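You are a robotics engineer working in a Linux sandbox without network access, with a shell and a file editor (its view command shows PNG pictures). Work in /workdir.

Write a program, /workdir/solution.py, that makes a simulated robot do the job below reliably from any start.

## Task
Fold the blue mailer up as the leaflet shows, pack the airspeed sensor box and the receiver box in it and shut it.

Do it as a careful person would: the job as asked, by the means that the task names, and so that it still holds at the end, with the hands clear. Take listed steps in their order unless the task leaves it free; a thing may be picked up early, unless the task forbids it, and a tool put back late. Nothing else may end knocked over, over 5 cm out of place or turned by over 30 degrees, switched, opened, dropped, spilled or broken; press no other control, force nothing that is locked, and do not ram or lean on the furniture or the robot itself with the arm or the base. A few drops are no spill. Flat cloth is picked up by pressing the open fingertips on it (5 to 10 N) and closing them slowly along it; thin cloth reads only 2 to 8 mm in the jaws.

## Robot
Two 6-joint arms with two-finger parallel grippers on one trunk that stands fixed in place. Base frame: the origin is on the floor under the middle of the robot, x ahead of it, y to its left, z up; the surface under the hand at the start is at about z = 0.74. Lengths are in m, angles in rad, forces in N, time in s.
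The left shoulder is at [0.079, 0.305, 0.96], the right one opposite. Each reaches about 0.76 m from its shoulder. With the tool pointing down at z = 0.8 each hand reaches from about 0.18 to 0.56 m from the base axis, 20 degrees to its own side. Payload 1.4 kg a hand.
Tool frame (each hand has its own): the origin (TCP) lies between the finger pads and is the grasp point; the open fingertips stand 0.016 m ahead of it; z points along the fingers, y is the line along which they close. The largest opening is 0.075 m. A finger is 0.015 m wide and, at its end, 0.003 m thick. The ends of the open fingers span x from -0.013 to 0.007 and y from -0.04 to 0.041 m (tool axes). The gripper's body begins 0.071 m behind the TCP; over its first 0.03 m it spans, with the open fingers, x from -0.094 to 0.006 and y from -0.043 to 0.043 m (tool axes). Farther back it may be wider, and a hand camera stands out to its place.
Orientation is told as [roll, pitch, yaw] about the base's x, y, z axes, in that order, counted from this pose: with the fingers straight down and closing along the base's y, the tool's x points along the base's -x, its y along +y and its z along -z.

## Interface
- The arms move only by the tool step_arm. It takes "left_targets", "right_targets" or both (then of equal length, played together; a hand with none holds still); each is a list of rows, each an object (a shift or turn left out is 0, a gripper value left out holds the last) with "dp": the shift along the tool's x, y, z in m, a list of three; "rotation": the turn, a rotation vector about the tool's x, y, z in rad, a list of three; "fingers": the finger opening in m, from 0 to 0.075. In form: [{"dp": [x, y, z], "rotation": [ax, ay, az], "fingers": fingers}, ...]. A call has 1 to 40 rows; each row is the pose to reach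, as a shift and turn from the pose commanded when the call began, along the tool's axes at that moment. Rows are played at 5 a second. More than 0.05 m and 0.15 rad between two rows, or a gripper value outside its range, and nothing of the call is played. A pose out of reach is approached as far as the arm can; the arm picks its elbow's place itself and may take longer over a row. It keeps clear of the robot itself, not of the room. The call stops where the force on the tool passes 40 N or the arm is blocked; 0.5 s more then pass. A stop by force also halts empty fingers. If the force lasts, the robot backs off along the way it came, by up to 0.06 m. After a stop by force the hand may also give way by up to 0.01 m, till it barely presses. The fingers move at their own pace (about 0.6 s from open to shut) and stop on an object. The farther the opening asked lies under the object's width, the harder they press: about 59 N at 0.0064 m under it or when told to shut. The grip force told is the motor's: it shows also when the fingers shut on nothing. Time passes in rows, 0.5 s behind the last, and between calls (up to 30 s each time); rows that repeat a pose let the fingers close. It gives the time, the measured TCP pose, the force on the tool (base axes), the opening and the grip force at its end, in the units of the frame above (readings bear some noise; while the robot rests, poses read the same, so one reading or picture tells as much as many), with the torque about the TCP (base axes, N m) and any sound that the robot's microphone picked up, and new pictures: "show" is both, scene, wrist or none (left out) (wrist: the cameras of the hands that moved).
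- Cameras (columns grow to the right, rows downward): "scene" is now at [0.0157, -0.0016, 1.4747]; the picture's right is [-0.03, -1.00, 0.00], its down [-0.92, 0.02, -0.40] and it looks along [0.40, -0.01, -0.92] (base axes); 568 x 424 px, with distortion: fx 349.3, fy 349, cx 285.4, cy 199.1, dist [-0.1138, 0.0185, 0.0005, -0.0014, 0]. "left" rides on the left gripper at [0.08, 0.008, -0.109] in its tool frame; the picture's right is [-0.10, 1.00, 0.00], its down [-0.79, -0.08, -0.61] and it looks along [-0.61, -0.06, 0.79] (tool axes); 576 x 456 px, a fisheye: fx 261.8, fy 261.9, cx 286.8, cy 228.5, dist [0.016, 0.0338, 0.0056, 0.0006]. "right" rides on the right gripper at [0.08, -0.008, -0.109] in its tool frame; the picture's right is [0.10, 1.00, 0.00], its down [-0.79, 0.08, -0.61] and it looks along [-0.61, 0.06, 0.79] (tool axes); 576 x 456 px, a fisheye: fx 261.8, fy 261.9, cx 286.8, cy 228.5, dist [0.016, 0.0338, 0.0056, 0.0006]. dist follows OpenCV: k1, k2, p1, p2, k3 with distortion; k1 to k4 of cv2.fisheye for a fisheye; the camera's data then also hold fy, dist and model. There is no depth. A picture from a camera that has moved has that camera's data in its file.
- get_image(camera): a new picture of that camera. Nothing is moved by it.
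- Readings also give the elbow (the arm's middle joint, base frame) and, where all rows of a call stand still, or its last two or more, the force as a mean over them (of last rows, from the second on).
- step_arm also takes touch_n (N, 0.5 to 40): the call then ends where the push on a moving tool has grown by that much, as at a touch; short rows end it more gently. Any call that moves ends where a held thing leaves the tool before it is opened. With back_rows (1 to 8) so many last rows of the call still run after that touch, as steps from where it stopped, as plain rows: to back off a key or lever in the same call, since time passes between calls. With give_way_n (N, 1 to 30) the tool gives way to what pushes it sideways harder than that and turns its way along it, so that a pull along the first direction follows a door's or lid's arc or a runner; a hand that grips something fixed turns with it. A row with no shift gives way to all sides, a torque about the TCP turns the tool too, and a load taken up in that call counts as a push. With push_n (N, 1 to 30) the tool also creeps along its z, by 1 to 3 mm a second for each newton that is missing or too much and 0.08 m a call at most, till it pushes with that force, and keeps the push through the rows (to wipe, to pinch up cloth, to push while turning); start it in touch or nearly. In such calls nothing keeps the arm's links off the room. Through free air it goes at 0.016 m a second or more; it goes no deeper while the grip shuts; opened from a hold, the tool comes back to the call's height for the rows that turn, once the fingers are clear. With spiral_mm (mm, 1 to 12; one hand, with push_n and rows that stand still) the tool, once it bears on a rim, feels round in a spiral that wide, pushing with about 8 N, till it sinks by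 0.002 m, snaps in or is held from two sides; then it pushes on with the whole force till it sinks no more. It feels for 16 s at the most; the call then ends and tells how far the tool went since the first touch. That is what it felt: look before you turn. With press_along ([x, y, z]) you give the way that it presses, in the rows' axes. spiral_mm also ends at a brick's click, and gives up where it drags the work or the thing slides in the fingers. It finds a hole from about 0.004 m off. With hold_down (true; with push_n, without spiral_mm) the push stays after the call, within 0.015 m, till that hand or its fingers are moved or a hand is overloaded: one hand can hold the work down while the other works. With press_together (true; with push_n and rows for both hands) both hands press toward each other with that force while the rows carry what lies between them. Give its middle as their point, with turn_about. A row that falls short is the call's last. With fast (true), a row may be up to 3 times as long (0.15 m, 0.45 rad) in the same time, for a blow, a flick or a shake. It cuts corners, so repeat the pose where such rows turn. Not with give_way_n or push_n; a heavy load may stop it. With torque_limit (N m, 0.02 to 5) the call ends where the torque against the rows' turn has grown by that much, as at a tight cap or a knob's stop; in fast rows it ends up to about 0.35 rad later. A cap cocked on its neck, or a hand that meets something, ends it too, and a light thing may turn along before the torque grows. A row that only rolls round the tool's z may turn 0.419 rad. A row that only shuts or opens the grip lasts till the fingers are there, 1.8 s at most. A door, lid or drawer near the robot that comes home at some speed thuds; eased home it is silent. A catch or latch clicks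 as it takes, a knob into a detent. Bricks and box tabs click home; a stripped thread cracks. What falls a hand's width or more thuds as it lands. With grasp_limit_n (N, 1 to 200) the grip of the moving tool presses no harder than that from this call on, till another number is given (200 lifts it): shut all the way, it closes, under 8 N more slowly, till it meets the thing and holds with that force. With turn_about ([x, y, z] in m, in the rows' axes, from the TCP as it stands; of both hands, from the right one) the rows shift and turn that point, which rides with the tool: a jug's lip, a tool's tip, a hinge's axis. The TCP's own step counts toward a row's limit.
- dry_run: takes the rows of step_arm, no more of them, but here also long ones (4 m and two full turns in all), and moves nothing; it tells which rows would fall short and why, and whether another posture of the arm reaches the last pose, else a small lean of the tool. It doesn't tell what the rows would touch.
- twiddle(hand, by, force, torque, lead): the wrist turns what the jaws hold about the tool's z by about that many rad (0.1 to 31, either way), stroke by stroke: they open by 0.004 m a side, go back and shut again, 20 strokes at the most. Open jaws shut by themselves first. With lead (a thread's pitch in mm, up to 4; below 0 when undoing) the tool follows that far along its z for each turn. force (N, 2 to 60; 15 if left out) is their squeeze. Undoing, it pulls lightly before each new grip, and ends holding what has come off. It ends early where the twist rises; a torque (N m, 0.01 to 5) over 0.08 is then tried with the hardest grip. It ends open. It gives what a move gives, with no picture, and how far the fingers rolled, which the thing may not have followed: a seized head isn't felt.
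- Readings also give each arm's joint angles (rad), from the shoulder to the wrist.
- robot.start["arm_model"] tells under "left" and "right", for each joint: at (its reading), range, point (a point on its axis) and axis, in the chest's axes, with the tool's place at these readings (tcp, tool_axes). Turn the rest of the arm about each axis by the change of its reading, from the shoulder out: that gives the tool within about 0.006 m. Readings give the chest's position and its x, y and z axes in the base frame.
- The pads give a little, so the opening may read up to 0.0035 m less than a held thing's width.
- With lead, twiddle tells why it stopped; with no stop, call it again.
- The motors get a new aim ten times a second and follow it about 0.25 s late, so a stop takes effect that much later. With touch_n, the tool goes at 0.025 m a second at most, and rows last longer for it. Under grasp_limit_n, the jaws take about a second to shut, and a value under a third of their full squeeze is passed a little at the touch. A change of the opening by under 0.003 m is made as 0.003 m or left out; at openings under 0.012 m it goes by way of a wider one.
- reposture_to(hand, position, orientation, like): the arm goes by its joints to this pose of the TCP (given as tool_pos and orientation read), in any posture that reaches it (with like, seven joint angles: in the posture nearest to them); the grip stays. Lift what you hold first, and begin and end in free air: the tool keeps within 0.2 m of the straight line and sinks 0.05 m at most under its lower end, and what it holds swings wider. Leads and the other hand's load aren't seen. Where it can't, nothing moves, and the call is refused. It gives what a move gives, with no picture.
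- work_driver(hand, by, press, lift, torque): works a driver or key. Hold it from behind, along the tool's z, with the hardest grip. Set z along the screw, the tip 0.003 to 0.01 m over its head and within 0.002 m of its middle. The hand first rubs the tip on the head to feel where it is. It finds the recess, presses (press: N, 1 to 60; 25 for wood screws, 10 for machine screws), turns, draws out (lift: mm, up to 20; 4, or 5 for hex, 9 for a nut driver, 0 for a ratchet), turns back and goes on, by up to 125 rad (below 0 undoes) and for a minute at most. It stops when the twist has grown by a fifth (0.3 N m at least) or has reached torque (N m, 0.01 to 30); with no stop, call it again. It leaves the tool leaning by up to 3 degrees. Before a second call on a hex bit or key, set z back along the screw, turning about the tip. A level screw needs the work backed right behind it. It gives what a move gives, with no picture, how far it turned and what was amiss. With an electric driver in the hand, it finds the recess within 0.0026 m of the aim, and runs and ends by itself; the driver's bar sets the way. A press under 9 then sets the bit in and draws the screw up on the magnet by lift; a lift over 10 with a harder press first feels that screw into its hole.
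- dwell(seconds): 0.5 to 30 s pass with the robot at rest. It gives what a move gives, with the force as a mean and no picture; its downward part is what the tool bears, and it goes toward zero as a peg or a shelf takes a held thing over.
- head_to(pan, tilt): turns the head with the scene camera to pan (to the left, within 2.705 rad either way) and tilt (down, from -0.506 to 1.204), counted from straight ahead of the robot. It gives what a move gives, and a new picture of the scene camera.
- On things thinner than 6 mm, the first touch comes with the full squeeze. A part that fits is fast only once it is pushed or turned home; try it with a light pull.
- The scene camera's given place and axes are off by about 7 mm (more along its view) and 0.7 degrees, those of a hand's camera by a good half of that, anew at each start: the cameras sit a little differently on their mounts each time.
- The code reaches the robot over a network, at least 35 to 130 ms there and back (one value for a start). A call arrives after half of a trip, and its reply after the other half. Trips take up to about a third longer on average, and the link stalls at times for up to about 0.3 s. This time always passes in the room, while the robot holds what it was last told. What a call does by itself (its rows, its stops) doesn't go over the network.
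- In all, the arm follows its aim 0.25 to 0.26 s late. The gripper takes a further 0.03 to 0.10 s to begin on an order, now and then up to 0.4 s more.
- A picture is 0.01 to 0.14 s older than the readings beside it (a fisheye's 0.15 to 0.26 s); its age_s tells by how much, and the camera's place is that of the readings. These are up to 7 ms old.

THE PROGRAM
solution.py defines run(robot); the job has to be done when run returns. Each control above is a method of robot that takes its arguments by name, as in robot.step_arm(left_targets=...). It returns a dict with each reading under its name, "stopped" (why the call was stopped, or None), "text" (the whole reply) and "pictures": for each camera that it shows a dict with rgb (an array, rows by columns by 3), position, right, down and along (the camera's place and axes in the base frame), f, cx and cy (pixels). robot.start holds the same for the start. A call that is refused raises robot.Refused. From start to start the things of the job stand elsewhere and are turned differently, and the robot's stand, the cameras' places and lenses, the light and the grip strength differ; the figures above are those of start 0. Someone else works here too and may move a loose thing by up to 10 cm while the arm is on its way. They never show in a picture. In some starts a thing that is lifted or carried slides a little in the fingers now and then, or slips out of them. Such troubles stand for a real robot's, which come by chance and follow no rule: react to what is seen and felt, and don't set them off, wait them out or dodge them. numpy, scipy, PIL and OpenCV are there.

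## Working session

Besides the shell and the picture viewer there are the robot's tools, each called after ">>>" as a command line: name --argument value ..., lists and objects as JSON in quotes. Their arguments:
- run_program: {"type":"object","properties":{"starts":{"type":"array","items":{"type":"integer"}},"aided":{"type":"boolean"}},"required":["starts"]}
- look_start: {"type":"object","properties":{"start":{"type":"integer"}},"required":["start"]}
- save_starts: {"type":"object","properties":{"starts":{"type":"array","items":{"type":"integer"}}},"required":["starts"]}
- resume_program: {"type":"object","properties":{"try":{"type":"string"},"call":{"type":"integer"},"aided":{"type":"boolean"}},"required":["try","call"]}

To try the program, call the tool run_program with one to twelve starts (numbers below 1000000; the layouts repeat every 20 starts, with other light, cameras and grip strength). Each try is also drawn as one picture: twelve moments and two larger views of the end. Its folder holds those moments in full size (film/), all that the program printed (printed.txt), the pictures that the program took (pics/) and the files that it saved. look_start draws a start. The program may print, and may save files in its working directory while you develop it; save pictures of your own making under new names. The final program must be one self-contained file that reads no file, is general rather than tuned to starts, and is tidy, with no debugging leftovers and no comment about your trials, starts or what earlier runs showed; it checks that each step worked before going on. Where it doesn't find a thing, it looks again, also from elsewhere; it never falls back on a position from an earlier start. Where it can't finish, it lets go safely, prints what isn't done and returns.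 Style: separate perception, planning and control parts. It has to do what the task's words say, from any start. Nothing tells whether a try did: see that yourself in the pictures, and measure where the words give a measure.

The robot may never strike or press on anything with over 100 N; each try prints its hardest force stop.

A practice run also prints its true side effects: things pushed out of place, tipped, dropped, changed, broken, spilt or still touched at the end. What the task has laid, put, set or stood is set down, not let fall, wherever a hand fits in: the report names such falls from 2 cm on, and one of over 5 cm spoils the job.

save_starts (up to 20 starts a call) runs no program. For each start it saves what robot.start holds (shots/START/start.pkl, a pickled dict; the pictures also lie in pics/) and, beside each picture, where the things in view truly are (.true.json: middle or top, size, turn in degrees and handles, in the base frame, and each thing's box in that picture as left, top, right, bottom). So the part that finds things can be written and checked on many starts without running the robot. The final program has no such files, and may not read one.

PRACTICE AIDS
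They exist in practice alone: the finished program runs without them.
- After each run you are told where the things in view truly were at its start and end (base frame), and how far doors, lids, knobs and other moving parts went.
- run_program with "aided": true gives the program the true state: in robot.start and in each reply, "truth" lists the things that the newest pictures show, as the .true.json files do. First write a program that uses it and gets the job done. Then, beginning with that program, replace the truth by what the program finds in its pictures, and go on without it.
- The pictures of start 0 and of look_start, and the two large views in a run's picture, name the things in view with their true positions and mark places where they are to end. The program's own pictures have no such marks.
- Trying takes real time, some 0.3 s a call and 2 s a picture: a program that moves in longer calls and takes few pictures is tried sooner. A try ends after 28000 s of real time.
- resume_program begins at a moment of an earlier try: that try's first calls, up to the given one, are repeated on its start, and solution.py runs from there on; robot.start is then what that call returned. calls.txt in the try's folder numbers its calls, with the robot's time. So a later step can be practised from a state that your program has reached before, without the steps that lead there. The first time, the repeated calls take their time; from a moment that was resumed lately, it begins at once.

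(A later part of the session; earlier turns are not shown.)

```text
fold_back_wall @104 (410 -55 1) F=33 B=84 L=1 lW=1
fold_front_wall @152 (412 -55 2) F=85 B=82
fold_ears right @180 (411 -55 2) F=78 B=73 rBE=94 rFE=98
fold_ears left @206 (412 -55 2) F=75 B=74 lBE=93 lFE=97
straighten_walls left @232 (411 -55 2) F=83 B=84
  look 289  TRUE rFE=89 EST rFE=97
fold_side left @250 (412 -54 2) F=88 B=89 lO=90
fold_side right @289 (413 -55 3) rO=90
  look 329  PLACE-ERR[8.4 2.1 1.5]
  look 333  PLACE-ERR[10.   3.2  0.4]
fold wing (left): the mailer does not keep its place
fold_wing left @327 (414 -55 3) L=-2 T=0 lW=1 rW=0
fold_wing left @344 (414 -56 3) L=-2 lW=98
fold_wing right @369 (414 -56 3) L=-2 rW=98
pack white @395 (413 -56 3) 
pack yellow @419 (414 -56 3) 
fold_tuck @443 (413 -56 4) L=2 T=44
shut_lid @457 (424 -53 5) L=91 T=88
DONE 473 t979

start 53: the program ran to its end; ended at 924 s after 430 calls; force stops 0; side effects: none; picture: runs/113_start53/film.png
truly, at the start (base frame, m): blue mailer middle [0.303, -0.125, 0.741], turned -67.0 degrees; airspeed sensor box middle [0.562, 0.166, 0.749], turned -163.0 degrees; blue mailer inside top [0.306, -0.123, 0.743], turned -67.0 degrees; receiver box middle [0.518, -0.35, 0.749], turned 142.0 degrees; carbon tube middle [0.367, 0.462, 0.759], turned 0.0 degrees; spruce stringer middle [0.367, 0.422, 0.758], turned 0.0 degrees; leading edge strip middle [0.367, 0.375, 0.765], turned 0.0 degrees; strip holder middle [0.367, 0.38, 0.75], turned -90.0 degrees; trailing edge strip middle [0.367, 0.312, 0.76], turned 0.0 degrees; blue mailer right outer wall middle [0.352, -0.24, 0.741], turned to -0.0 degrees (shut 90.0, open 0.0); blue mailer right front ear middle [0.268, -0.265, 0.741], turned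 to -0.0 degrees (shut 90.0, open 0.0); blue mailer right wall top middle [0.365, -0.272, 0.741], turned to 0.0 degrees (shut 90.0, open 0.0); blue mailer right inner wall middle [0.379, -0.304, 0.741], turned to 0.0 degrees (shut 90.0, open 0.0); blue mailer front wall middle [0.222, -0.159, 0.741], turned to 0.0 degrees (shut 90.0, open 0.0); blue mailer right back ear middle [0.427, -0.197, 0.741], turned to 0.0 degrees (shut 90.0, open 0.0); blue mailer back wall middle [0.384, -0.09, 0.741], turned to -0.0 degrees (shut 90.0, open 0.0)
truly, at the end (base frame, m): blue mailer left wall top middle [0.412, 0.049, 0.805], turned to 79.4 degrees (shut 90.0, open 0.0); blue mailer right wall top middle [0.428, -0.131, 0.805], turned to 80.4 degrees (shut 90.0, open 0.0); blue mailer left outer wall middle [0.412, 0.052, 0.773], turned to 89.7 degrees (shut 90.0, open 0.0); blue mailer right outer wall middle [0.429, -0.134, 0.773], turned to 89.6 degrees (shut 90.0, open 0.0); blue mailer left inner wall middle [0.413, 0.045, 0.775], turned to 99.9 degrees (shut 90.0, open 0.0); blue mailer right inner wall middle [0.428, -0.127, 0.775], turned to 98.8 degrees (shut 90.0, open 0.0); blue mailer front wall middle [0.364, -0.046, 0.773], turned to 89.2 degrees (shut 90.0, open 0.0); blue mailer lid middle [0.421, -0.041, 0.802], turned to 91.2 degrees (shut 90.0, open 0.0); trailing edge strip middle [0.367, 0.312, 0.76], turned 0.0 degrees; battery pack middle [0.357, -0.465, 0.75], turned -86.0 degrees; leading edge strip middle [0.367, 0.375, 0.765], turned 0.0 degrees; strip holder middle [0.367, 0.38, 0.75], turned -90.0 degrees; autopilot middle [0.462, -0.465, 0.748], turned -180.0 degrees; satellite antenna middle [0.552, -0.465, 0.773], turned -90.0 degrees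; antenna holder middle [0.552, -0.465, 0.75], turned -90.0 degrees; carbon tube middle [0.367, 0.462, 0.759], turned 0.0 degrees
truly, parts that move: blue mailer right outer wall turns from 90 (shut) to 0 (open) degrees: -0 at the start, -8 to 90.5 on the way, 89.6 at the end; blue mailer right front ear turns from 90 (shut) to 0 (open) degrees: -0 at the start, -14.4 to 161.6 on the way, 89.5 at the end; blue mailer right wall top turns from 90 (shut) to 0 (open) degrees: 0 at the start, -0.2 to 99 on the way, 80.4 at the end; blue mailer right inner wall turns from 90 (shut) to 0 (open) degrees: 0 at the start, 0 to 107.1 on the way, 98.8 at the end; blue mailer front wall turns from 90 (shut) to 0 (open) degrees: 0 at the start, 0 to 141.8 on the way, 89.2 at the end; blue mailer right back ear turns from 90 (shut) to 0 (open) degrees: 0 at the start, -13.3 to 157.2 on the way, 89.5 at the end; blue mailer back wall turns from 90 (shut) to 0 (open) degrees: -0 at the start, -0 to 91.2 on the way, 91.2 at the end; blue mailer left inner wall turns from 90 (shut) to 0 (open) degrees: 0 at the start, 0 to 110.8 on the way, 99.9 at the end
survey @0 (302 -125 23) 
drag_mailer @36 (274 -67 15) 
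drag_mailer @42 (271 -49 9) 
set_aside white @48 (270 -49 9) 
pry_wing @61 (270 -50 9) lW=10
fold_back_wall @74 (409 -45 3) lW=-0 B=83 L=1 F=33
fold_front_wall @122 (411 -45 4) B=82 F=85
fold_ears right @150 (410 -45 4) B=75 F=76 rBE=94 rFE=97
fold_ears left @176 (410 -46 4) B=75 F=76 lBE=93 lFE=96
straighten_walls left @202 (411 -45 4) B=84 F=84
  look 260  TRUE rFE=82 EST rFE=94
fold_side left @220 (406 -40 3) B=87 F=88 lO=90
fold_side right @260 (406 -44 4) rO=90
fold_wing left @298 (406 -43 4) lW=97 L=-2
fold_wing right @323 (406 -43 4) L=-2 rW=99
pack white @349 (406 -43 4) 
pack yellow @373 (406 -43 4) 
fold_tuck @397 (407 -43 5) L=1 T=39
  !! 419 ['stopped in row 9 (right hand): the held thing left the tool; the commanded pose is now the measured one']
shut_lid @411 (420 -41 5) L=92 T=85
DONE 430 t923

start 54: the program ran to its end; ended at 953 s after 426 calls; force stops 0; side effects: none; picture: runs/113_start54/film.png
truly, at the start (base frame, m): blue mailer middle [0.28, 0.036, 0.741], turned -59.0 degrees; airspeed sensor box middle [0.553, 0.279, 0.749], turned -20.0 degrees; blue mailer inside top [0.284, 0.038, 0.743], turned -59.0 degrees; receiver box middle [0.566, -0.058, 0.749], turned -102.0 degrees; carbon tube middle [0.367, 0.562, 0.759], turned 0.0 degrees; spruce stringer middle [0.367, 0.522, 0.758], turned 0.0 degrees; battery pack middle [0.357, -0.365, 0.75], turned -86.0 degrees; leading edge strip middle [0.367, 0.475, 0.765], turned 0.0 degrees; clamp bar middle [0.337, -0.515, 0.746], turned -90.0 degrees; strip holder middle [0.367, 0.48, 0.75], turned -90.0 degrees; trailing edge strip middle [0.367, 0.412, 0.76], turned 0.0 degrees; autopilot middle [0.462, -0.365, 0.748], turned -180.0 degrees; satellite antenna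 middle [0.552, -0.365, 0.773], turned -90.0 degrees; peg strip middle [0.337, -0.665, 0.749], turned -90.0 degrees; antenna holder middle [0.552, -0.365, 0.75], turned -90.0 degrees; blue mailer right inner wall middle [0.38, -0.13, 0.741], turned to 0.0 degrees (shut 90.0, open 0.0)
truly, at the end (base frame, m): blue mailer right wall top middle [0.421, -0.074, 0.805], turned to 80.3 degrees (shut 90.0, open 0.0); blue mailer left wall top middle [0.412, 0.107, 0.805], turned to 79.9 degrees (shut 90.0, open 0.0); blue mailer right outer wall middle [0.421, -0.077, 0.773], turned to 89.6 degrees (shut 90.0, open 0.0); blue mailer left outer wall middle [0.412, 0.11, 0.773], turned to 89.6 degrees (shut 90.0, open 0.0); blue mailer right inner wall middle [0.42, -0.07, 0.775], turned to 98.9 degrees (shut 90.0, open 0.0); blue mailer left inner wall middle [0.412, 0.103, 0.775], turned to 99.4 degrees (shut 90.0, open 0.0); blue mailer lid middle [0.416, 0.017, 0.802], turned to 91.2 degrees (shut 90.0, open 0.0); blue mailer front wall middle [0.359, 0.014, 0.773], turned to 89.2 degrees (shut 90.0, open 0.0); battery pack middle [0.357, -0.365, 0.75], turned -86.0 degrees; trailing edge strip middle [0.367, 0.412, 0.76], turned 0.0 degrees; autopilot middle [0.462, -0.365, 0.748], turned -180.0 degrees; satellite antenna middle [0.552, -0.365, 0.773], turned -90.0 degrees; leading edge strip middle [0.367, 0.475, 0.765], turned 0.0 degrees; antenna holder middle [0.552, -0.365, 0.75], turned -90.0 degrees; strip holder middle [0.367, 0.48, 0.75], turned -90.0 degrees; spruce stringer middle [0.367, 0.522, 0.758], turned 0.0 degrees
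truly, parts that move: blue mailer right inner wall turns from 90 (shut) to 0 (open) degrees: 0 at the start, 0 to 106.5 on the way, 98.9 at the end; blue mailer left back ear turns from 90 (shut) to 0 (open) degrees: 0 at the start, -13.3 to 157.3 on the way, 89.5 at the end; blue mailer left lid wing turns from 90 (shut) to 0 (open) degrees: 0 at the start, -7.4 to 161.3 on the way, 96.6 at the end; blue mailer right wall top turns from 90 (shut) to 0 (open) degrees: 0 at the start, -0.2 to 98.9 on the way, 80.3 at the end; blue mailer back wall turns from 90 (shut) to 0 (open) degrees: -0 at the start, -0 to 91.2 on the way, 91.2 at the end; blue mailer right front ear turns from 90 (shut) to 0 (open) degrees: -0 at the start, -14 to 163.5 on the way, 89.5 at the end; blue mailer left outer wall turns from 90 (shut) to 0 (open) degrees: -0 at the start, -0 to 91.2 on the way, 89.6 at the end; blue mailer right outer wall turns from 90 (shut) to 0 (open) degrees: -0 at the start, -8.5 to 90.5 on the way, 89.6 at the end
survey @0 (280 35 31) 
set_aside yellow @36 (280 36 31) 
drag_mailer @49 (271 5 14) 
drag_mailer @55 (270 13 6) 
pry_wing @61 (270 12 6) lW=10
fold_back_wall @74 (412 20 4) lW=0 B=83 L=1 F=33
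fold_front_wall @122 (413 20 4) B=84 F=83
fold_ears right @150 (413 20 4) B=73 F=78 rBE=97 rFE=98
fold_ears left @176 (413 20 4) B=73 F=78 lBE=94 lFE=98
straighten_walls left @202 (413 20 4) B=84 F=85
fold_side left @220 (410 20 3) B=87 F=88 lO=90
fold_side right @259 (407 20 4) rO=90
fold_wing left @297 (408 19 4) lW=97 L=-2
fold_wing right @322 (408 20 4) L=-2 rW=100
pack white @348 (409 18 4) 
pack yellow @372 (409 18 4) 
fold_tuck @396 (410 17 3) L=1 T=39
shut_lid @410 (415 16 3) L=91 T=107
DONE 426 t952

start 55: the program ran to its end; ended at 941 s after 440 calls; force stops 0; side effects: none; picture: runs/113_start55/film.png
truly, at the start (base frame, m): blue mailer middle [0.323, -0.009, 0.741], turned -109.0 degrees; airspeed sensor box middle [0.541, 0.203, 0.749], turned -103.0 degrees; blue mailer inside top [0.327, -0.01, 0.743], turned -109.0 degrees; receiver box middle [0.473, -0.257, 0.749], turned -79.0 degrees; clamp bar middle [0.337, -0.515, 0.746], turned -90.0 degrees; peg strip middle [0.337, -0.665, 0.749], turned -90.0 degrees; leading edge strip middle [0.367, 0.475, 0.765], turned 0.0 degrees; battery pack middle [0.357, -0.365, 0.75], turned -86.0 degrees; trailing edge strip middle [0.367, 0.412, 0.76], turned 0.0 degrees; spruce stringer middle [0.367, 0.522, 0.758], turned 0.0 degrees; strip holder middle [0.367, 0.48, 0.75], turned -90.0 degrees; carbon tube middle [0.367, 0.562, 0.759], turned 0.0 degrees; autopilot middle [0.462, -0.365, 0.748], turned -180.0 degrees; tail servo middle [0.437, -0.77, 0.762], turned 0.0 degrees; satellite antenna middle [0.552, -0.365, 0.773], turned -90.0 degrees; antenna holder middle [0.552, -0.365, 0.75], turned -90.0 degrees
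truly, at the end (base frame, m): blue mailer right wall top middle [0.417, -0.075, 0.805], turned to 80.4 degrees (shut 90.0, open 0.0); blue mailer left wall top middle [0.418, 0.106, 0.805], turned to 79.3 degrees (shut 90.0, open 0.0); blue mailer right outer wall middle [0.417, -0.078, 0.773], turned to 89.6 degrees (shut 90.0, open 0.0); blue mailer left outer wall middle [0.418, 0.109, 0.773], turned to 89.7 degrees (shut 90.0, open 0.0); blue mailer right inner wall middle [0.417, -0.071, 0.775], turned to 98.9 degrees (shut 90.0, open 0.0); blue mailer left inner wall middle [0.418, 0.102, 0.775], turned to 99.9 degrees (shut 90.0, open 0.0); blue mailer lid middle [0.418, 0.016, 0.802], turned to 91.2 degrees (shut 90.0, open 0.0); blue mailer front wall middle [0.36, 0.016, 0.773], turned to 89.2 degrees (shut 90.0, open 0.0); battery pack middle [0.357, -0.365, 0.75], turned -86.0 degrees; trailing edge strip middle [0.367, 0.412, 0.76], turned 0.0 degrees; autopilot middle [0.462, -0.365, 0.748], turned -180.0 degrees; satellite antenna middle [0.552, -0.365, 0.773], turned -90.0 degrees; leading edge strip middle [0.367, 0.475, 0.765], turned 0.0 degrees; antenna holder middle [0.552, -0.365, 0.75], turned -90.0 degrees; strip holder middle [0.367, 0.48, 0.75], turned -90.0 degrees; spruce stringer middle [0.367, 0.522, 0.758], turned 0.0 degrees
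truly, parts that move: blue mailer left wall top turns from 90 (shut) to 0 (open) degrees: 0 at the start, 0 to 90.6 on the way, 79.3 at the end; blue mailer left inner wall turns from 90 (shut) to 0 (open) degrees: 0 at the start, 0 to 109.9 on the way, 99.9 at the end; blue mailer right back ear turns from 90 (shut) to 0 (open) degrees: 0 at the start, -12.6 to 158.6 on the way, 89.5 at the end; blue mailer left front ear turns from 90 (shut) to 0 (open) degrees: -0 at the start, -14.4 to 164.8 on the way, 89.5 at the end; blue mailer right wall top turns from 90 (shut) to 0 (open) degrees: 0 at the start, -0.2 to 99 on the way, 80.4 at the end; blue mailer left outer wall turns from 90 (shut) to 0 (open) degrees: -0 at the start, -0 to 91 on the way, 89.7 at the end; blue mailer right outer wall turns from 90 (shut) to 0 (open) degrees: -0 at the start, -8.8 to 90.5 on the way, 89.6 at the end; blue mailer right inner wall turns from 90 (shut) to 0 (open) degrees: 0 at the start, 0 to 106.4 on the way, 98.9 at the end
survey @0 (324 -8 -19) 
drag_mailer @36 (281 21 -5) 
drag_mailer @42 (266 25 3) 
set_aside white @48 (266 25 3) 
set_aside yellow @61 (266 25 3) 
pry_wing @74 (266 25 3) lW=10
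fold_back_wall @87 (418 16 2) lW=1 B=83 L=1 F=33
fold_front_wall @135 (419 15 2) B=82 F=85
fold_ears right @163 (418 16 2) B=75 F=78 rBE=95 rFE=98
fold_ears left @189 (418 16 2) B=73 F=76 lBE=93 lFE=99
straighten_walls left @215 (419 16 2) B=84 F=85
  look 273  TRUE rFE=80 EST rFE=97
fold_side left @233 (415 22 0) B=87 F=88 lO=90
fold_side right @273 (414 20 1) rO=90
fold_wing left @311 (414 18 1) lW=95 L=-2
fold_wing right @336 (414 19 1) L=-2 rW=97
pack white @362 (414 19 1) 
pack yellow @386 (414 19 1) 
fold_tuck @410 (417 16 -0) L=1 T=39
shut_lid @424 (417 16 0) L=91 T=88
DONE 440 t941

start 56: the program ran to its end; ended at 971 s after 465 calls; force stops 0; side effects: none; picture: runs/113_start56/film.png
truly, at the start (base frame, m): blue mailer middle [0.33, 0.063, 0.741], turned -112.0 degrees; airspeed sensor box middle [0.54, 0.311, 0.749], turned 151.0 degrees; blue mailer inside top [0.334, 0.061, 0.743], turned -112.0 degrees; receiver box middle [0.476, -0.178, 0.749], turned 22.0 degrees; leading edge strip middle [0.417, 0.525, 0.765], turned 0.0 degrees; clamp bar middle [0.387, -0.465, 0.746], turned -90.0 degrees; spruce stringer middle [0.417, 0.572, 0.758], turned 0.0 degrees; carbon tube middle [0.417, 0.612, 0.759], turned 0.0 degrees; strip holder middle [0.417, 0.53, 0.75], turned -90.0 degrees; trailing edge strip middle [0.417, 0.462, 0.76], turned 0.0 degrees; battery pack middle [0.407, -0.315, 0.75], turned -86.0 degrees; peg strip middle [0.387, -0.615, 0.749], turned -90.0 degrees; autopilot middle [0.512, -0.315, 0.748], turned -180.0 degrees; satellite antenna middle [0.602, -0.315, 0.773], turned -90.0 degrees; blue mailer right inner wall middle [0.257, -0.117, 0.741], turned to 0.0 degrees (shut 90.0, open 0.0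); blue mailer left inner wall middle [0.403, 0.243, 0.741], turned to 0.0 degrees (shut 90.0, open 0.0)
truly, at the end (base frame, m): blue mailer right wall top middle [0.418, -0.026, 0.805], turned to 80.0 degrees (shut 90.0, open 0.0); blue mailer left wall top middle [0.42, 0.154, 0.805], turned to 79.4 degrees (shut 90.0, open 0.0); blue mailer right outer wall middle [0.418, -0.029, 0.773], turned to 89.6 degrees (shut 90.0, open 0.0); blue mailer right inner wall middle [0.418, -0.022, 0.775], turned to 99.2 degrees (shut 90.0, open 0.0); blue mailer left outer wall middle [0.42, 0.158, 0.773], turned to 89.7 degrees (shut 90.0, open 0.0); blue mailer left inner wall middle [0.42, 0.15, 0.775], turned to 99.9 degrees (shut 90.0, open 0.0); blue mailer lid middle [0.419, 0.064, 0.802], turned to 91.2 degrees (shut 90.0, open 0.0); blue mailer front wall middle [0.362, 0.065, 0.773], turned to 89.2 degrees (shut 90.0, open 0.0); battery pack middle [0.407, -0.315, 0.75], turned -86.0 degrees; trailing edge strip middle [0.417, 0.462, 0.76], turned 0.0 degrees; autopilot middle [0.512, -0.315, 0.748], turned -180.0 degrees; leading edge strip middle [0.417, 0.525, 0.765], turned 0.0 degrees; strip holder middle [0.417, 0.53, 0.75], turned -90.0 degrees; satellite antenna middle [0.602, -0.315, 0.773], turned -90.0 degrees; antenna holder middle [0.602, -0.315, 0.75], turned -90.0 degrees; clamp bar middle [0.387, -0.465, 0.746], turned -90.0 degrees
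truly, parts that move: blue mailer right inner wall turns from 90 (shut) to 0 (open) degrees: 0 at the start, 0 to 106.4 on the way, 99.2 at the end; blue mailer left inner wall turns from 90 (shut) to 0 (open) degrees: 0 at the start, 0 to 110.2 on the way, 99.9 at the end; blue mailer left front ear turns from 90 (shut) to 0 (open) degrees: -0 at the start, -16.4 to 164.3 on the way, 89.5 at the end; blue mailer left outer wall turns from 90 (shut) to 0 (open) degrees: -0 at the start, -0 to 91 on the way, 89.7 at the end; blue mailer left wall top turns from 90 (shut) to 0 (open) degrees: 0 at the start, 0 to 87.9 on the way, 79.4 at the end; blue mailer right wall top turns from 90 (shut) to 0 (open) degrees: 0 at the start, -0.2 to 99.1 on the way, 80 at the end; blue mailer right back ear turns from 90 (shut) to 0 (open) degrees: 0 at the start, -10.5 to 156.7 on the way, 89.5 at the end; blue mailer front wall turns from 90 (shut) to 0 (open) degrees: 0 at the start, 0 to 142.3 on the way, 89.2 at the end
survey @0 (329 64 -22) 
drag_mailer @36 (286 76 -8) 
drag_mailer @42 (267 77 1) 
set_aside yellow @48 (267 77 1) 
pry_wing @61 (267 77 1) lW=10
fold_back_wall @74 (419 63 2) lW=6 B=82 L=1 F=35
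fold_front_wall @122 (420 63 3) B=80 F=85
fold_ears right @150 (419 64 3) B=74 F=76 rBE=94 rFE=96
fold_ears left @176 (419 63 3) B=74 F=76 lBE=94 lFE=99
straighten_walls left @202 (419 63 3) B=82 F=86
  look 267  TRUE rFE=78 EST rFE=95
fold_side left @220 (415 67 2) B=88 F=87 lO=90
fold_side right @267 (415 67 2) rO=90
fold_wing left @305 (415 65 2) lW=96 L=-2
fold_wing right @330 (415 65 2) L=-2 rW=100
pack white @356 (415 64 2) 
pack (receiver box): the receiver box is not between the fingers
pack yellow @380 (415 64 2) lW=96 L=-1 rW=100 T=-1
pack yellow @396 (415 64 2) 
fold_tuck @420 (423 61 1) L=5 T=37
shift_mailer @434 (411 67 -0) 
shut_lid @449 (418 66 -1) L=91 T=88
DONE 465 t970

start 57: the program ran to its end; ended at 959 s after 447 calls; force stops 0; side effects: none; picture: runs/113_start57/film.png
truly, at the start (base frame, m): blue mailer middle [0.272, -0.145, 0.741], turned -92.0 degrees; airspeed sensor box middle [0.479, 0.151, 0.749], turned 46.0 degrees; blue mailer inside top [0.276, -0.145, 0.743], turned -92.0 degrees; receiver box middle [0.523, -0.323, 0.749], turned 115.0 degrees; carbon tube middle [0.367, 0.412, 0.759], turned 0.0 degrees; spruce stringer middle [0.367, 0.372, 0.758], turned 0.0 degrees; leading edge strip middle [0.367, 0.325, 0.765], turned 0.0 degrees; blue mailer right back ear middle [0.355, -0.263, 0.741], turned to 0.0 degrees (shut 90.0, open 0.0); strip holder middle [0.367, 0.33, 0.75], turned -90.0 degrees; blue mailer right wall top middle [0.268, -0.305, 0.741], turned to 0.0 degrees (shut 90.0, open 0.0); blue mailer right inner wall middle [0.267, -0.339, 0.741], turned to 0.0 degrees (shut 90.0, open 0.0); blue mailer right outer wall middle [0.269, -0.27, 0.741], turned to -0.0 degrees (shut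 90.0, open 0.0); blue mailer right lid wing middle [0.444, -0.255, 0.741], turned to 0.0 degrees (shut 90.0, open 0.0); trailing edge strip middle [0.367, 0.262, 0.76], turned 0.0 degrees; blue mailer back wall middle [0.36, -0.148, 0.741], turned to -0.0 degrees (shut 90.0, open 0.0); blue mailer lid middle [0.446, -0.15, 0.741], turned to -0.0 degrees (shut 90.0, open 0.0)
truly, at the end (base frame, m): blue mailer right wall top middle [0.438, -0.179, 0.805], turned to 80.5 degrees (shut 90.0, open 0.0); blue mailer left wall top middle [0.418, 0.0, 0.805], turned to 79.0 degrees (shut 90.0, open 0.0); blue mailer right outer wall middle [0.439, -0.183, 0.773], turned to 89.6 degrees (shut 90.0, open 0.0); blue mailer right inner wall middle [0.438, -0.176, 0.775], turned to 98.8 degrees (shut 90.0, open 0.0); blue mailer left outer wall middle [0.417, 0.003, 0.773], turned to 89.7 degrees (shut 90.0, open 0.0); blue mailer left inner wall middle [0.418, -0.004, 0.775], turned to 100.2 degrees (shut 90.0, open 0.0); blue mailer lid middle [0.428, -0.09, 0.802], turned to 91.2 degrees (shut 90.0, open 0.0); blue mailer front wall middle [0.371, -0.096, 0.773], turned to 89.2 degrees (shut 90.0, open 0.0); trailing edge strip middle [0.367, 0.262, 0.76], turned 0.0 degrees; battery pack middle [0.357, -0.515, 0.75], turned -86.0 degrees; leading edge strip middle [0.367, 0.325, 0.765], turned 0.0 degrees; strip holder middle [0.367, 0.33, 0.75], turned -90.0 degrees; autopilot middle [0.462, -0.515, 0.748], turned -180.0 degrees; spruce stringer middle [0.367, 0.372, 0.758], turned 0.0 degrees; carbon tube middle [0.367, 0.412, 0.759], turned 0.0 degrees; mailer leaflet middle [0.723, -0.134, 0.873], turned -87.0 degrees
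truly, parts that move: blue mailer right back ear turns from 90 (shut) to 0 (open) degrees: 0 at the start, -15 to 157.6 on the way, 89.5 at the end; blue mailer right wall top turns from 90 (shut) to 0 (open) degrees: 0 at the start, -0.2 to 98.9 on the way, 80.5 at the end; blue mailer right inner wall turns from 90 (shut) to 0 (open) degrees: 0 at the start, 0 to 106.7 on the way, 98.8 at the end; blue mailer right outer wall turns from 90 (shut) to 0 (open) degrees: -0 at the start, -3.4 to 90.5 on the way, 89.6 at the end; blue mailer right lid wing turns from 90 (shut) to 0 (open) degrees: 0 at the start, 0 to 163.1 on the way, 97.7 at the end; blue mailer back wall turns from 90 (shut) to 0 (open) degrees: -0 at the start, -0 to 91.2 on the way, 91.2 at the end; blue mailer lid turns from 90 (shut) to 0 (open) degrees: -0 at the start, -7 to 91.2 on the way, 91.2 at the end; blue mailer left inner wall turns from 90 (shut) to 0 (open) degrees: 0 at the start, 0 to 118.5 on the way, 100.2 at the end
survey @0 (272 -143 -2) 
drag_mailer @36 (270 -101 6) 
set_aside white @42 (269 -101 6) 
set_aside yellow @55 (269 -101 6) 
pry_wing @68 (269 -101 6) lW=12
fold_back_wall @81 (411 -96 4) lW=-0 B=84 L=1 F=33
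fold_front_wall @129 (413 -97 4) B=84 F=85
fold_ears right @157 (412 -97 4) B=74 F=77 rBE=94 rFE=98
fold_ears left @183 (412 -97 4) B=74 F=77 lBE=92 lFE=94
straighten_walls left @209 (413 -97 4) B=84 F=85
fold_side left @227 (411 -93 4) B=87 F=88 lO=90
fold_side right @280 (410 -94 5) rO=90
fold_wing left @318 (411 -94 6) lW=100 L=-2
fold_wing right @343 (411 -94 5) L=-2 rW=98
  look 382  PLACE-ERR[ 8.6 -2.1  0.9]
pack white @369 (411 -94 5) 
pack yellow @393 (410 -93 5) 
fold_tuck @417 (417 -91 5) L=1 T=43
shut_lid @431 (429 -89 7) L=91 T=85
DONE 447 t959

start 58: the program ran to its end; ended at 955 s after 436 calls; force stops 0; side effects: none; picture: runs/113_start58/film.png
truly, at the start (base frame, m): blue mailer middle [0.402, -0.087, 0.741], turned -63.0 degrees; airspeed sensor box middle [0.616, 0.204, 0.749], turned -25.0 degrees; blue mailer inside top [0.405, -0.085, 0.743], turned -63.0 degrees; receiver box middle [0.596, -0.214, 0.749], turned 33.0 degrees; carbon tube middle [0.467, 0.462, 0.759], turned 0.0 degrees; spruce stringer middle [0.467, 0.422, 0.758], turned 0.0 degrees; leading edge strip middle [0.467, 0.375, 0.765], turned 0.0 degrees; strip holder middle [0.467, 0.38, 0.75], turned -90.0 degrees; trailing edge strip middle [0.467, 0.312, 0.76], turned 0.0 degrees; battery pack middle [0.457, -0.465, 0.75], turned -86.0 degrees; clamp bar middle [0.437, -0.615, 0.746], turned -90.0 degrees; blue mailer right front ear middle [0.376, -0.228, 0.741], turned to -0.0 degrees (shut 90.0, open 0.0); autopilot middle [0.562, -0.465, 0.748], turned -180.0 degrees; peg strip middle [0.437, -0.765, 0.749], turned -90.0 degrees; blue mailer right inner wall middle [0.489, -0.26, 0.741], turned to 0.0 degrees (shut 90.0, open 0.0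); blue mailer right wall top middle [0.473, -0.23, 0.741], turned to 0.0 degrees (shut 90.0, open 0.0)
truly, at the end (base frame, m): blue mailer left wall top middle [0.412, 0.048, 0.805], turned to 79.6 degrees (shut 90.0, open 0.0); blue mailer right wall top middle [0.43, -0.131, 0.805], turned to 80.8 degrees (shut 90.0, open 0.0); blue mailer left outer wall middle [0.412, 0.051, 0.773], turned to 89.7 degrees (shut 90.0, open 0.0); blue mailer right outer wall middle [0.43, -0.135, 0.773], turned to 89.6 degrees (shut 90.0, open 0.0); blue mailer left inner wall middle [0.412, 0.044, 0.775], turned to 99.6 degrees (shut 90.0, open 0.0); blue mailer right inner wall middle [0.43, -0.128, 0.775], turned to 98.5 degrees (shut 90.0, open 0.0); blue mailer lid middle [0.421, -0.042, 0.802], turned to 91.2 degrees (shut 90.0, open 0.0); blue mailer front wall middle [0.364, -0.047, 0.773], turned to 89.2 degrees (shut 90.0, open 0.0); trailing edge strip middle [0.467, 0.312, 0.76], turned 0.0 degrees; battery pack middle [0.457, -0.465, 0.75], turned -86.0 degrees; leading edge strip middle [0.467, 0.375, 0.765], turned 0.0 degrees; strip holder middle [0.467, 0.38, 0.75], turned -90.0 degrees; autopilot middle [0.562, -0.465, 0.748], turned -180.0 degrees; spruce stringer middle [0.467, 0.422, 0.758], turned 0.0 degrees; carbon tube middle [0.467, 0.462, 0.759], turned 0.0 degrees; satellite antenna middle [0.652, -0.465, 0.773], turned -90.0 degrees
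truly, parts that move: blue mailer right front ear turns from 90 (shut) to 0 (open) degrees: -0 at the start, -11.9 to 162.9 on the way, 89.5 at the end; blue mailer right inner wall turns from 90 (shut) to 0 (open) degrees: 0 at the start, 0 to 109.6 on the way, 98.5 at the end; blue mailer right wall top turns from 90 (shut) to 0 (open) degrees: 0 at the start, -0.2 to 99.1 on the way, 80.8 at the end; blue mailer front wall turns from 90 (shut) to 0 (open) degrees: 0 at the start, 0 to 140.6 on the way, 89.2 at the end; blue mailer left inner wall turns from 90 (shut) to 0 (open) degrees: 0 at the start, 0 to 110.7 on the way, 99.6 at the end; blue mailer left wall top turns from 90 (shut) to 0 (open) degrees: 0 at the start, -0.3 to 90.8 on the way, 79.6 at the end; blue mailer left outer wall turns from 90 (shut) to 0 (open) degrees: -0 at the start, -0 to 91.2 on the way, 89.7 at the end; blue mailer right outer wall turns from 90 (shut) to 0 (open) degrees: -0 at the start, -7.4 to 90.5 on the way, 89.6 at the end
survey @0 (400 -87 26) 
drag_mailer @36 (310 -70 19) 
drag_mailer @42 (298 -53 12) 
drag_mailer @48 (292 -48 6) 
set_aside yellow @54 (292 -48 6) 
pry_wing @67 (292 -49 6) lW=9
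  look 96  PLACE-ERR[ 1.2  6.7 -0.2]
fold_back_wall @80 (406 -45 3) lW=0 B=84 L=1 F=33
fold_front_wall @128 (408 -45 4) B=84 F=83
fold_ears right @156 (408 -45 4) B=73 F=76 rBE=93 rFE=98
fold_ears left @182 (408 -45 4) B=73 F=76 lBE=94 lFE=98
straighten_walls left @208 (408 -45 4) B=84 F=85
fold_side left @226 (407 -44 3) B=87 F=86 lO=90
fold_side right @265 (406 -45 5) rO=90
fold_wing left @304 (407 -46 5) lW=98 L=-2
fold_wing right @329 (407 -45 5) L=-2 rW=97
pack white @355 (408 -45 5) 
pack yellow @379 (408 -45 5) 
fold_tuck @403 (413 -42 5) L=4 T=41
  !! 425 ['stopped in row 9 (right hand): the held thing left the tool; the commanded pose is now the measured one']
shut_lid @417 (421 -42 6) L=92 T=104
DONE 436 t954

start 59: the program ran to its end; ended at 941 s after 434 calls; force stops 0; side effects: none; picture: runs/113_start59/film.png
truly, at the start (base frame, m): blue mailer middle [0.287, 0.049, 0.741], turned -99.0 degrees; airspeed sensor box middle [0.512, 0.283, 0.749], turned 126.0 degrees; blue mailer inside top [0.291, 0.048, 0.743], turned -99.0 degrees; receiver box middle [0.457, -0.19, 0.749], turned 178.0 degrees; carbon tube middle [0.367, 0.562, 0.759], turned 0.0 degrees; spruce stringer middle [0.367, 0.522, 0.758], turned 0.0 degrees; leading edge strip middle [0.367, 0.475, 0.765], turned 0.0 degrees; strip holder middle [0.367, 0.48, 0.75], turned -90.0 degrees; blue mailer right outer wall middle [0.267, -0.075, 0.741], turned to -0.0 degrees (shut 90.0, open 0.0); trailing edge strip middle [0.367, 0.412, 0.76], turned 0.0 degrees; blue mailer right wall top middle [0.262, -0.109, 0.741], turned to 0.0 degrees (shut 90.0, open 0.0); blue mailer right front ear middle [0.183, -0.051, 0.741], turned to -0.0 degrees (shut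 90.0, open 0.0); blue mailer right back ear middle [0.354, -0.078, 0.741], turned to 0.0 degrees (shut 90.0, open 0.0); blue mailer right inner wall middle [0.256, -0.143, 0.741], turned to 0.0 degrees (shut 90.0, open 0.0); blue mailer front wall middle [0.2, 0.062, 0.741], turned to 0.0 degrees (shut 90.0, open 0.0); blue mailer back wall middle [0.374, 0.035, 0.741], turned to -0.0 degrees (shut 90.0, open 0.0)
truly, at the end (base frame, m): blue mailer right wall top middle [0.419, -0.073, 0.805], turned to 80.6 degrees (shut 90.0, open 0.0); blue mailer left wall top middle [0.414, 0.107, 0.805], turned to 80.1 degrees (shut 90.0, open 0.0); blue mailer right outer wall middle [0.419, -0.077, 0.773], turned to 89.6 degrees (shut 90.0, open 0.0); blue mailer left outer wall middle [0.414, 0.11, 0.773], turned to 89.6 degrees (shut 90.0, open 0.0); blue mailer right inner wall middle [0.419, -0.07, 0.775], turned to 98.7 degrees (shut 90.0, open 0.0); blue mailer left inner wall middle [0.414, 0.103, 0.775], turned to 99.1 degrees (shut 90.0, open 0.0); blue mailer lid middle [0.417, 0.017, 0.802], turned to 91.2 degrees (shut 90.0, open 0.0); blue mailer front wall middle [0.36, 0.015, 0.773], turned to 89.2 degrees (shut 90.0, open 0.0); battery pack middle [0.357, -0.365, 0.75], turned -86.0 degrees; trailing edge strip middle [0.367, 0.412, 0.76], turned 0.0 degrees; autopilot middle [0.462, -0.365, 0.748], turned -180.0 degrees; satellite antenna middle [0.552, -0.365, 0.773], turned -90.0 degrees; leading edge strip middle [0.367, 0.475, 0.765], turned 0.0 degrees; strip holder middle [0.367, 0.48, 0.75], turned -90.0 degrees; antenna holder middle [0.552, -0.365, 0.75], turned -90.0 degrees; spruce stringer middle [0.367, 0.522, 0.758], turned 0.0 degrees
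truly, parts that move: blue mailer right outer wall turns from 90 (shut) to 0 (open) degrees: -0 at the start, -7.5 to 90.5 on the way, 89.6 at the end; blue mailer right wall top turns from 90 (shut) to 0 (open) degrees: 0 at the start, -0.2 to 99 on the way, 80.6 at the end; blue mailer right front ear turns from 90 (shut) to 0 (open) degrees: -0 at the start, -18.4 to 164 on the way, 89.5 at the end; blue mailer right back ear turns from 90 (shut) to 0 (open) degrees: 0 at the start, -12.7 to 157.8 on the way, 89.5 at the end; blue mailer right inner wall turns from 90 (shut) to 0 (open) degrees: 0 at the start, 0 to 110.1 on the way, 98.7 at the end; blue mailer front wall turns from 90 (shut) to 0 (open) degrees: 0 at the start, 0 to 143 on the way, 89.2 at the end; blue mailer back wall turns from 90 (shut) to 0 (open) degrees: -0 at the start, -0 to 91.2 on the way, 91.2 at the end; blue mailer left outer wall turns from 90 (shut) to 0 (open) degrees: -0 at the start, -0 to 90.9 on the way, 89.6 at the end
survey @0 (286 49 -9) 
drag_mailer @36 (270 26 -1) 
drag_mailer @42 (269 20 5) 
set_aside yellow @48 (268 20 5) 
pry_wing @61 (269 20 5) lW=11
fold_back_wall @74 (411 19 2) lW=1 B=82 L=1 F=35
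  look 150  TRUE rFE=-7 lFE=-7 EST 
fold_front_wall @122 (412 19 2) B=82 F=85
  look 176  TRUE lFE=-7 EST 
fold_ears right @150 (412 19 2) B=73 F=80 rBE=95 rFE=98
fold_ears left @176 (412 19 2) B=74 F=76 lBE=93 lFE=100
straighten_walls left @202 (413 19 3) B=82 F=85
  look 266  TRUE rFE=80 EST rFE=96
fold_side left @220 (409 21 2) B=88 F=88 lO=90
fold_side right @266 (407 20 3) rO=90
fold_wing left @305 (407 19 2) lW=98 L=-2
fold_wing right @330 (407 19 2) L=-2 rW=99
pack white @356 (407 19 2) 
pack yellow @380 (407 19 2) 
fold_tuck @404 (408 18 2) L=1 T=38
shut_lid @418 (415 18 2) L=91 T=88
DONE 434 t941
```

```bash
cd /workdir; ls; wc -l src/*; cat mk.py
```

```text
dev
mk.py
pics
runs
shots
solution.py
src
start0
tmp
    98 src/p1_geometry.py
   174 src/p2_models.py
   391 src/p3_vision.py
   320 src/p4_arms.py
   370 src/p5_plans.py
   730 src/p6_job.py
  2083 total
# python mk.py [clean] [K=V ...] [extra.py]
import sys,glob
src=''.join(open(f).read() for f in sorted(glob.glob('/workdir/src/p*.py')))
o=dict(VERBOSE='False',RESUME='None',LAST='99',HOOK='lambda job,i: None'); o.update(a.split('=',1) for a in sys.argv[1:] if '=' in a)
if 'clean' not in sys.argv: src+='\n'+'\n'.join(f'{k}={v}' for k,v in o.items())+open('/workdir/dev/tail.py').read()+''.join(open(a).read() for a in sys.argv[1:] if a.endswith('.py'))
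open('/workdir/solution.py','w').write(src)
```

```bash
cd /workdir; cat src/p1_geometry.py src/p2_models.py
```

```text
"""Folds a blue mailer, packs two small boxes in it and shuts it.

Lengths are in mm, angles in degrees and forces in N, unless stated otherwise.
The table frame is the base frame raised to the table top. The mailer frame lies under
the middle of the mailer's floor, with x towards the lid. Motions are planned for the
left hand and the left half of the mailer, and mirrored for the right.
"""
import re
from collections import Counter
from contextlib import suppress
from copy import copy
from dataclasses import dataclass, field, replace
from functools import cached_property

import cv2
import numpy as np
from numpy.linalg import inv, norm
from scipy.ndimage import map_coordinates
from scipy.optimize import least_squares
from scipy.spatial.transform import Rotation

HANDS = ("left", "right")
OTHER = {"left": "right", "right": "left"}
SIGN = {"left": 1, "right": -1}
TABLE_HEIGHT = 740.0


class Trouble(Exception):
    """Something did not go as planned."""


# ----------------------------------------------------------------------------------------
# Geometry
# ----------------------------------------------------------------------------------------

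X, Y, Z = np.eye(3)
FINGERS_DOWN = np.diag([-1.0, 1.0, -1.0])


def vec(*values):
    return np.array(values, float)


def cos_sin(angle):
    return np.cos(np.radians(angle)), np.sin(np.radians(angle))


def turn(vector):
    """Rotation matrix of a rotation vector."""
    return cv2.Rodrigues(np.radians(np.asarray(vector, float)))[0]


def turn_vector(matrix):
    return np.degrees(Rotation.from_matrix(matrix).as_rotvec())


def nearest_turn(matrix):
    u, _, vt = np.linalg.svd(np.asarray(matrix, float))
    return u @ vt


def frame(rotation=np.eye(3), origin=(0, 0, 0)):
    result = np.eye(4)
    result[:3, :3], result[:3, 3] = rotation, origin
    return result


def flat_frame(x, y, yaw):
    return frame(turn(yaw * Z), (x, y, 0))


def hinge_frame(point, axis, angle):
    rotation = turn(angle * axis)
    return frame(rotation, point - rotation @ point)


def apply(transform, points):
    return np.asarray(points, float) @ transform[:3, :3].T + transform[:3, 3]


def twist(point, axis):
    """Spatial velocity of a turn by one degree about a line."""
    return np.radians(np.r_[axis, np.cross(point, axis)])


def slide(direction):
    """Spatial velocity of a shift by one mm."""
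    return np.r_[0, 0, 0, direction]


def rectangle(x0, x1, y0, y1):
    return [(x0, y0), (x1, y0), (x1, y1), (x0, y1)]


def mirrored(half):
    """Whole outline from its left half."""
    return half + [(x, -y) for x, y in half[::-1]]

# ----------------------------------------------------------------------------------------
# Shapes of the mailer, the boxes and the hands
# ----------------------------------------------------------------------------------------

CARD = 2.6
WALL_X, SIDE_Y, WALL_HEIGHT = 56.4, 93.2, 63.1
LID_X, TUCK_X = 119.3, 229.2
EAR_Y, INNER_Y, INNER_END, WING_Y, WING_END = 90.0, 163.0, 223.6, 82.0, 136.0


@dataclass
class Panel:
    """A piece of the flat blank, hinged on its parent."""
    parent: str
    pivot: np.ndarray
    axis: np.ndarray
    outline: np.ndarray


def make_panels():
    """The floor, walls, lid and tuck, and the side panels named "left ear" and so on."""
    def panel(parent, x, y, axis, outline):
        return Panel(parent, vec(x, y, CARD / 2), axis, np.array(outline, float))

    panels = {
        "floor": panel(None, 0, 0, Z, rectangle(-WALL_X, WALL_X, -SIDE_Y, SIDE_Y)),
        "front": panel("floor", -WALL_X, 0, Y, mirrored(
            [(-109.5, 2), (-112.4, 7), (-119.5, 10), (-119.5, EAR_Y), (-WALL_X, EAR_Y)])),
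        "back": panel("floor", WALL_X, 0, -Y, rectangle(WALL_X, LID_X, -EAR_Y, EAR_Y)),
        "lid": panel("back", LID_X, 0, -Y, rectangle(LID_X, TUCK_X, -WING_Y, WING_Y)),
        "tuck": panel("lid", TUCK_X, 0, -Y, mirrored(
            [(TUCK_X, 77.6), (268, 77.6), (278, 75), (285.3, 67.6), (288, 57.6)])),
    }
    ear = [(59.6, EAR_Y), (117.2, EAR_Y), (115.6, 119), (101.2, 141.6), (60, 141.6)]
    wing = [(120.4, WING_Y), (126.8, 100), (135, 111.5), (144, 120), (156, 129), (168.8, WING_END),
            (204, WING_END), (223, 84), (223, WING_Y)]
    for side in HANDS:
        for name, parent, y, outline in (
                ("back ear", "back", EAR_Y, ear),
                ("front ear", "front", EAR_Y, [(-x, y) for x, y in ear]),
                ("outer", "floor", SIDE_Y, rectangle(-57.2, 57.2, SIDE_Y, 156.3)),
                ("top", side + " outer", 156.3, rectangle(-53.4, 53.4, 156.3, INNER_Y)),
                ("inner", side + " top", INNER_Y,
                 [(-53.4, INNER_Y), (53.4, INNER_Y), (50.6, INNER_END), (-50.6, INNER_END)]),
                ("wing", "lid", WING_Y, wing)):
            panels[f"{side} {name}"] = panel(parent, 0, SIGN[side] * y, SIGN[side] * X,
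                                             np.array(outline) * [1, SIGN[side]])
    return panels


PANELS = make_panels()
PANEL_NUMBER = {name: number for number, name in enumerate(PANELS)}


def carried_by(crease):
    """Names of the panels that turn with a crease."""
    return [crease] + [name for child, panel in PANELS.items() if panel.parent == crease
                       for name in carried_by(child)]


def panel_frames(angles, pose=np.eye(4)):
    """For each panel, the frame that takes its points from the flat blank to where they are."""
    frames = {None: pose}
    for name, panel in PANELS.items():
        frames[name] = frames[panel.parent] @ hinge_frame(panel.pivot, panel.axis, angles.get(name, 0))
    return {name: frames[name] for name in PANELS}


class Blank:
    """The flat blank as a map of its panels and as points along their edges."""
    CORNER = vec(-130, -235)

    def __init__(self):
        self.map = np.full((860, 940), -1, np.int16)
        points, normals, owners = [], [], []
        for number, panel in enumerate(PANELS.values()):
            corners = panel.outline
            cv2.fillPoly(self.map, [np.int32(2 * (corners - self.CORNER))[:, ::-1]], number)
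            way = np.sign(cv2.contourArea(np.float32(corners), oriented=True))
            for a, b in zip(corners, np.roll(corners, -1, 0)):
                count = int(norm(b - a) / 5)
                for t in (np.arange(count) + 0.5) / max(count, 1):
                    points.append([*(a + t * (b - a)), CARD / 2])
                    normals.append(way * vec(b[1] - a[1], a[0] - b[0], 0) / norm(b - a))
                    owners.append(number)
        self.points, self.normals, self.owners = np.array(points), np.array(normals), np.array(owners)
        self.cut = self.panel_at(self.points + 1.2 * self.normals) < 0
        self.rims = [np.array([[*(a + t * (b - a)), CARD / 2]
                               for a, b in zip(panel.outline, np.roll(panel.outline, -1, 0))
                               for t in np.arange(0, 1, 1 / (1 + int(norm(b - a) / 25)))])
                     for panel in PANELS.values()]

    def panel_at(self, points):
        cell = np.clip(2 * (points[..., :2] - self.CORNER), 0, np.array(self.map.shape) - 1).astype(int)
        return self.map[cell[..., 0], cell[..., 1]]

    def first_met(self, frames, eye, points):
        """How far along the ray to each point (1 is at the point) a panel is met, and which one."""
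        origins = (eye - frames[:, None, :3, 3]) @ frames[:, :3, :3]
        rays = (points - eye) @ frames[:, :3, :3]
        along = (CARD / 2 - origins[..., 2]) / (rays[..., 2] + 1e-9)
        hit = (along > 0) & (self.panel_at(origins + along[..., None] * rays) == np.arange(len(frames))[:, None])
        along = np.where(hit, along, np.inf)
        return along.min(0), along.argmin(0)


BLANK = Blank()


@dataclass(frozen=True)
class Mailer:
    """Where the mailer is (x, y, yaw) and how far each crease is folded."""
    place: np.ndarray
    angles: dict = field(default_factory=dict)
    lift: np.ndarray = field(default_factory=lambda: np.zeros(3))   # height, roll and pitch of its floor

    @property
    def pose(self):
        return flat_frame(*self.place)

    @cached_property
    def frames(self):
        return panel_frames(self.angles, self.pose @ frame(turn([*self.lift[1:], 0]), self.lift[0] * Z))

    def __getitem__(self, crease):
        return self.angles.get(crease, 0.0)

    def folded(self, angles):
        return replace(self, angles={**self.angles, **angles})

    def edges(self):
        """Points along the panels' edges, the way out of the panel at each and the panel's normal."""
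        placed = np.array(list(self.frames.values()))[BLANK.owners]
        points, outward = (np.einsum("nij,nj->ni", placed[:, :3, :3], each) for each in (BLANK.points, BLANK.normals))
        return points + placed[:, :3, 3], outward, placed[:, :3, 2]

    def faces(self):
        return [apply(placed, rim) for placed, rim in zip(self.frames.values(), BLANK.rims)]


@dataclass
class Item:
    """A box to be packed; its place is x, y and the yaw of its long side."""
    name: str
    colour: str
    size: np.ndarray
    place: np.ndarray = None
    packed: bool = False

    def __str__(self):
        return self.name

    def corners(self, place, margin=0.0):
        x, y = self.size[:2] / 2 + margin
        return apply(flat_frame(*place), block(-x, x, -y, y, 0, self.size[2]))


def block(x0, x1, y0, y1, z0, z1):
    return np.array([(x, y, z) for x in (x0, x1) for y in (y0, y1) for z in (z0, z1)], float)


CAMERA_BODY = block(55, 105, -25, 25, -145, -95)


def hand_parts(opening):
    """Convex pieces of a hand, in its tool frame."""
    parts = [block(-94, 6, -43, 43, -101, -71), block(-77, -11, -33, 33, -270, -101)]
    for sign in (1, -1):
        sections = [[(x, sign * (opening / 2 + y), z) for x in (x0, x1) for y in (0, thickness)]
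                    for z, x0, x1, thickness in ((16, -8, 3, 2.5), (-12, -29, 4, 6), (-42, -55, 6, 17),
                                                 (-58, -99, 7, 23), (-72, -99, 8, 23))]
        parts += [np.array(a + b, float) for a, b in zip(sections, sections[1:])]
    return parts
```

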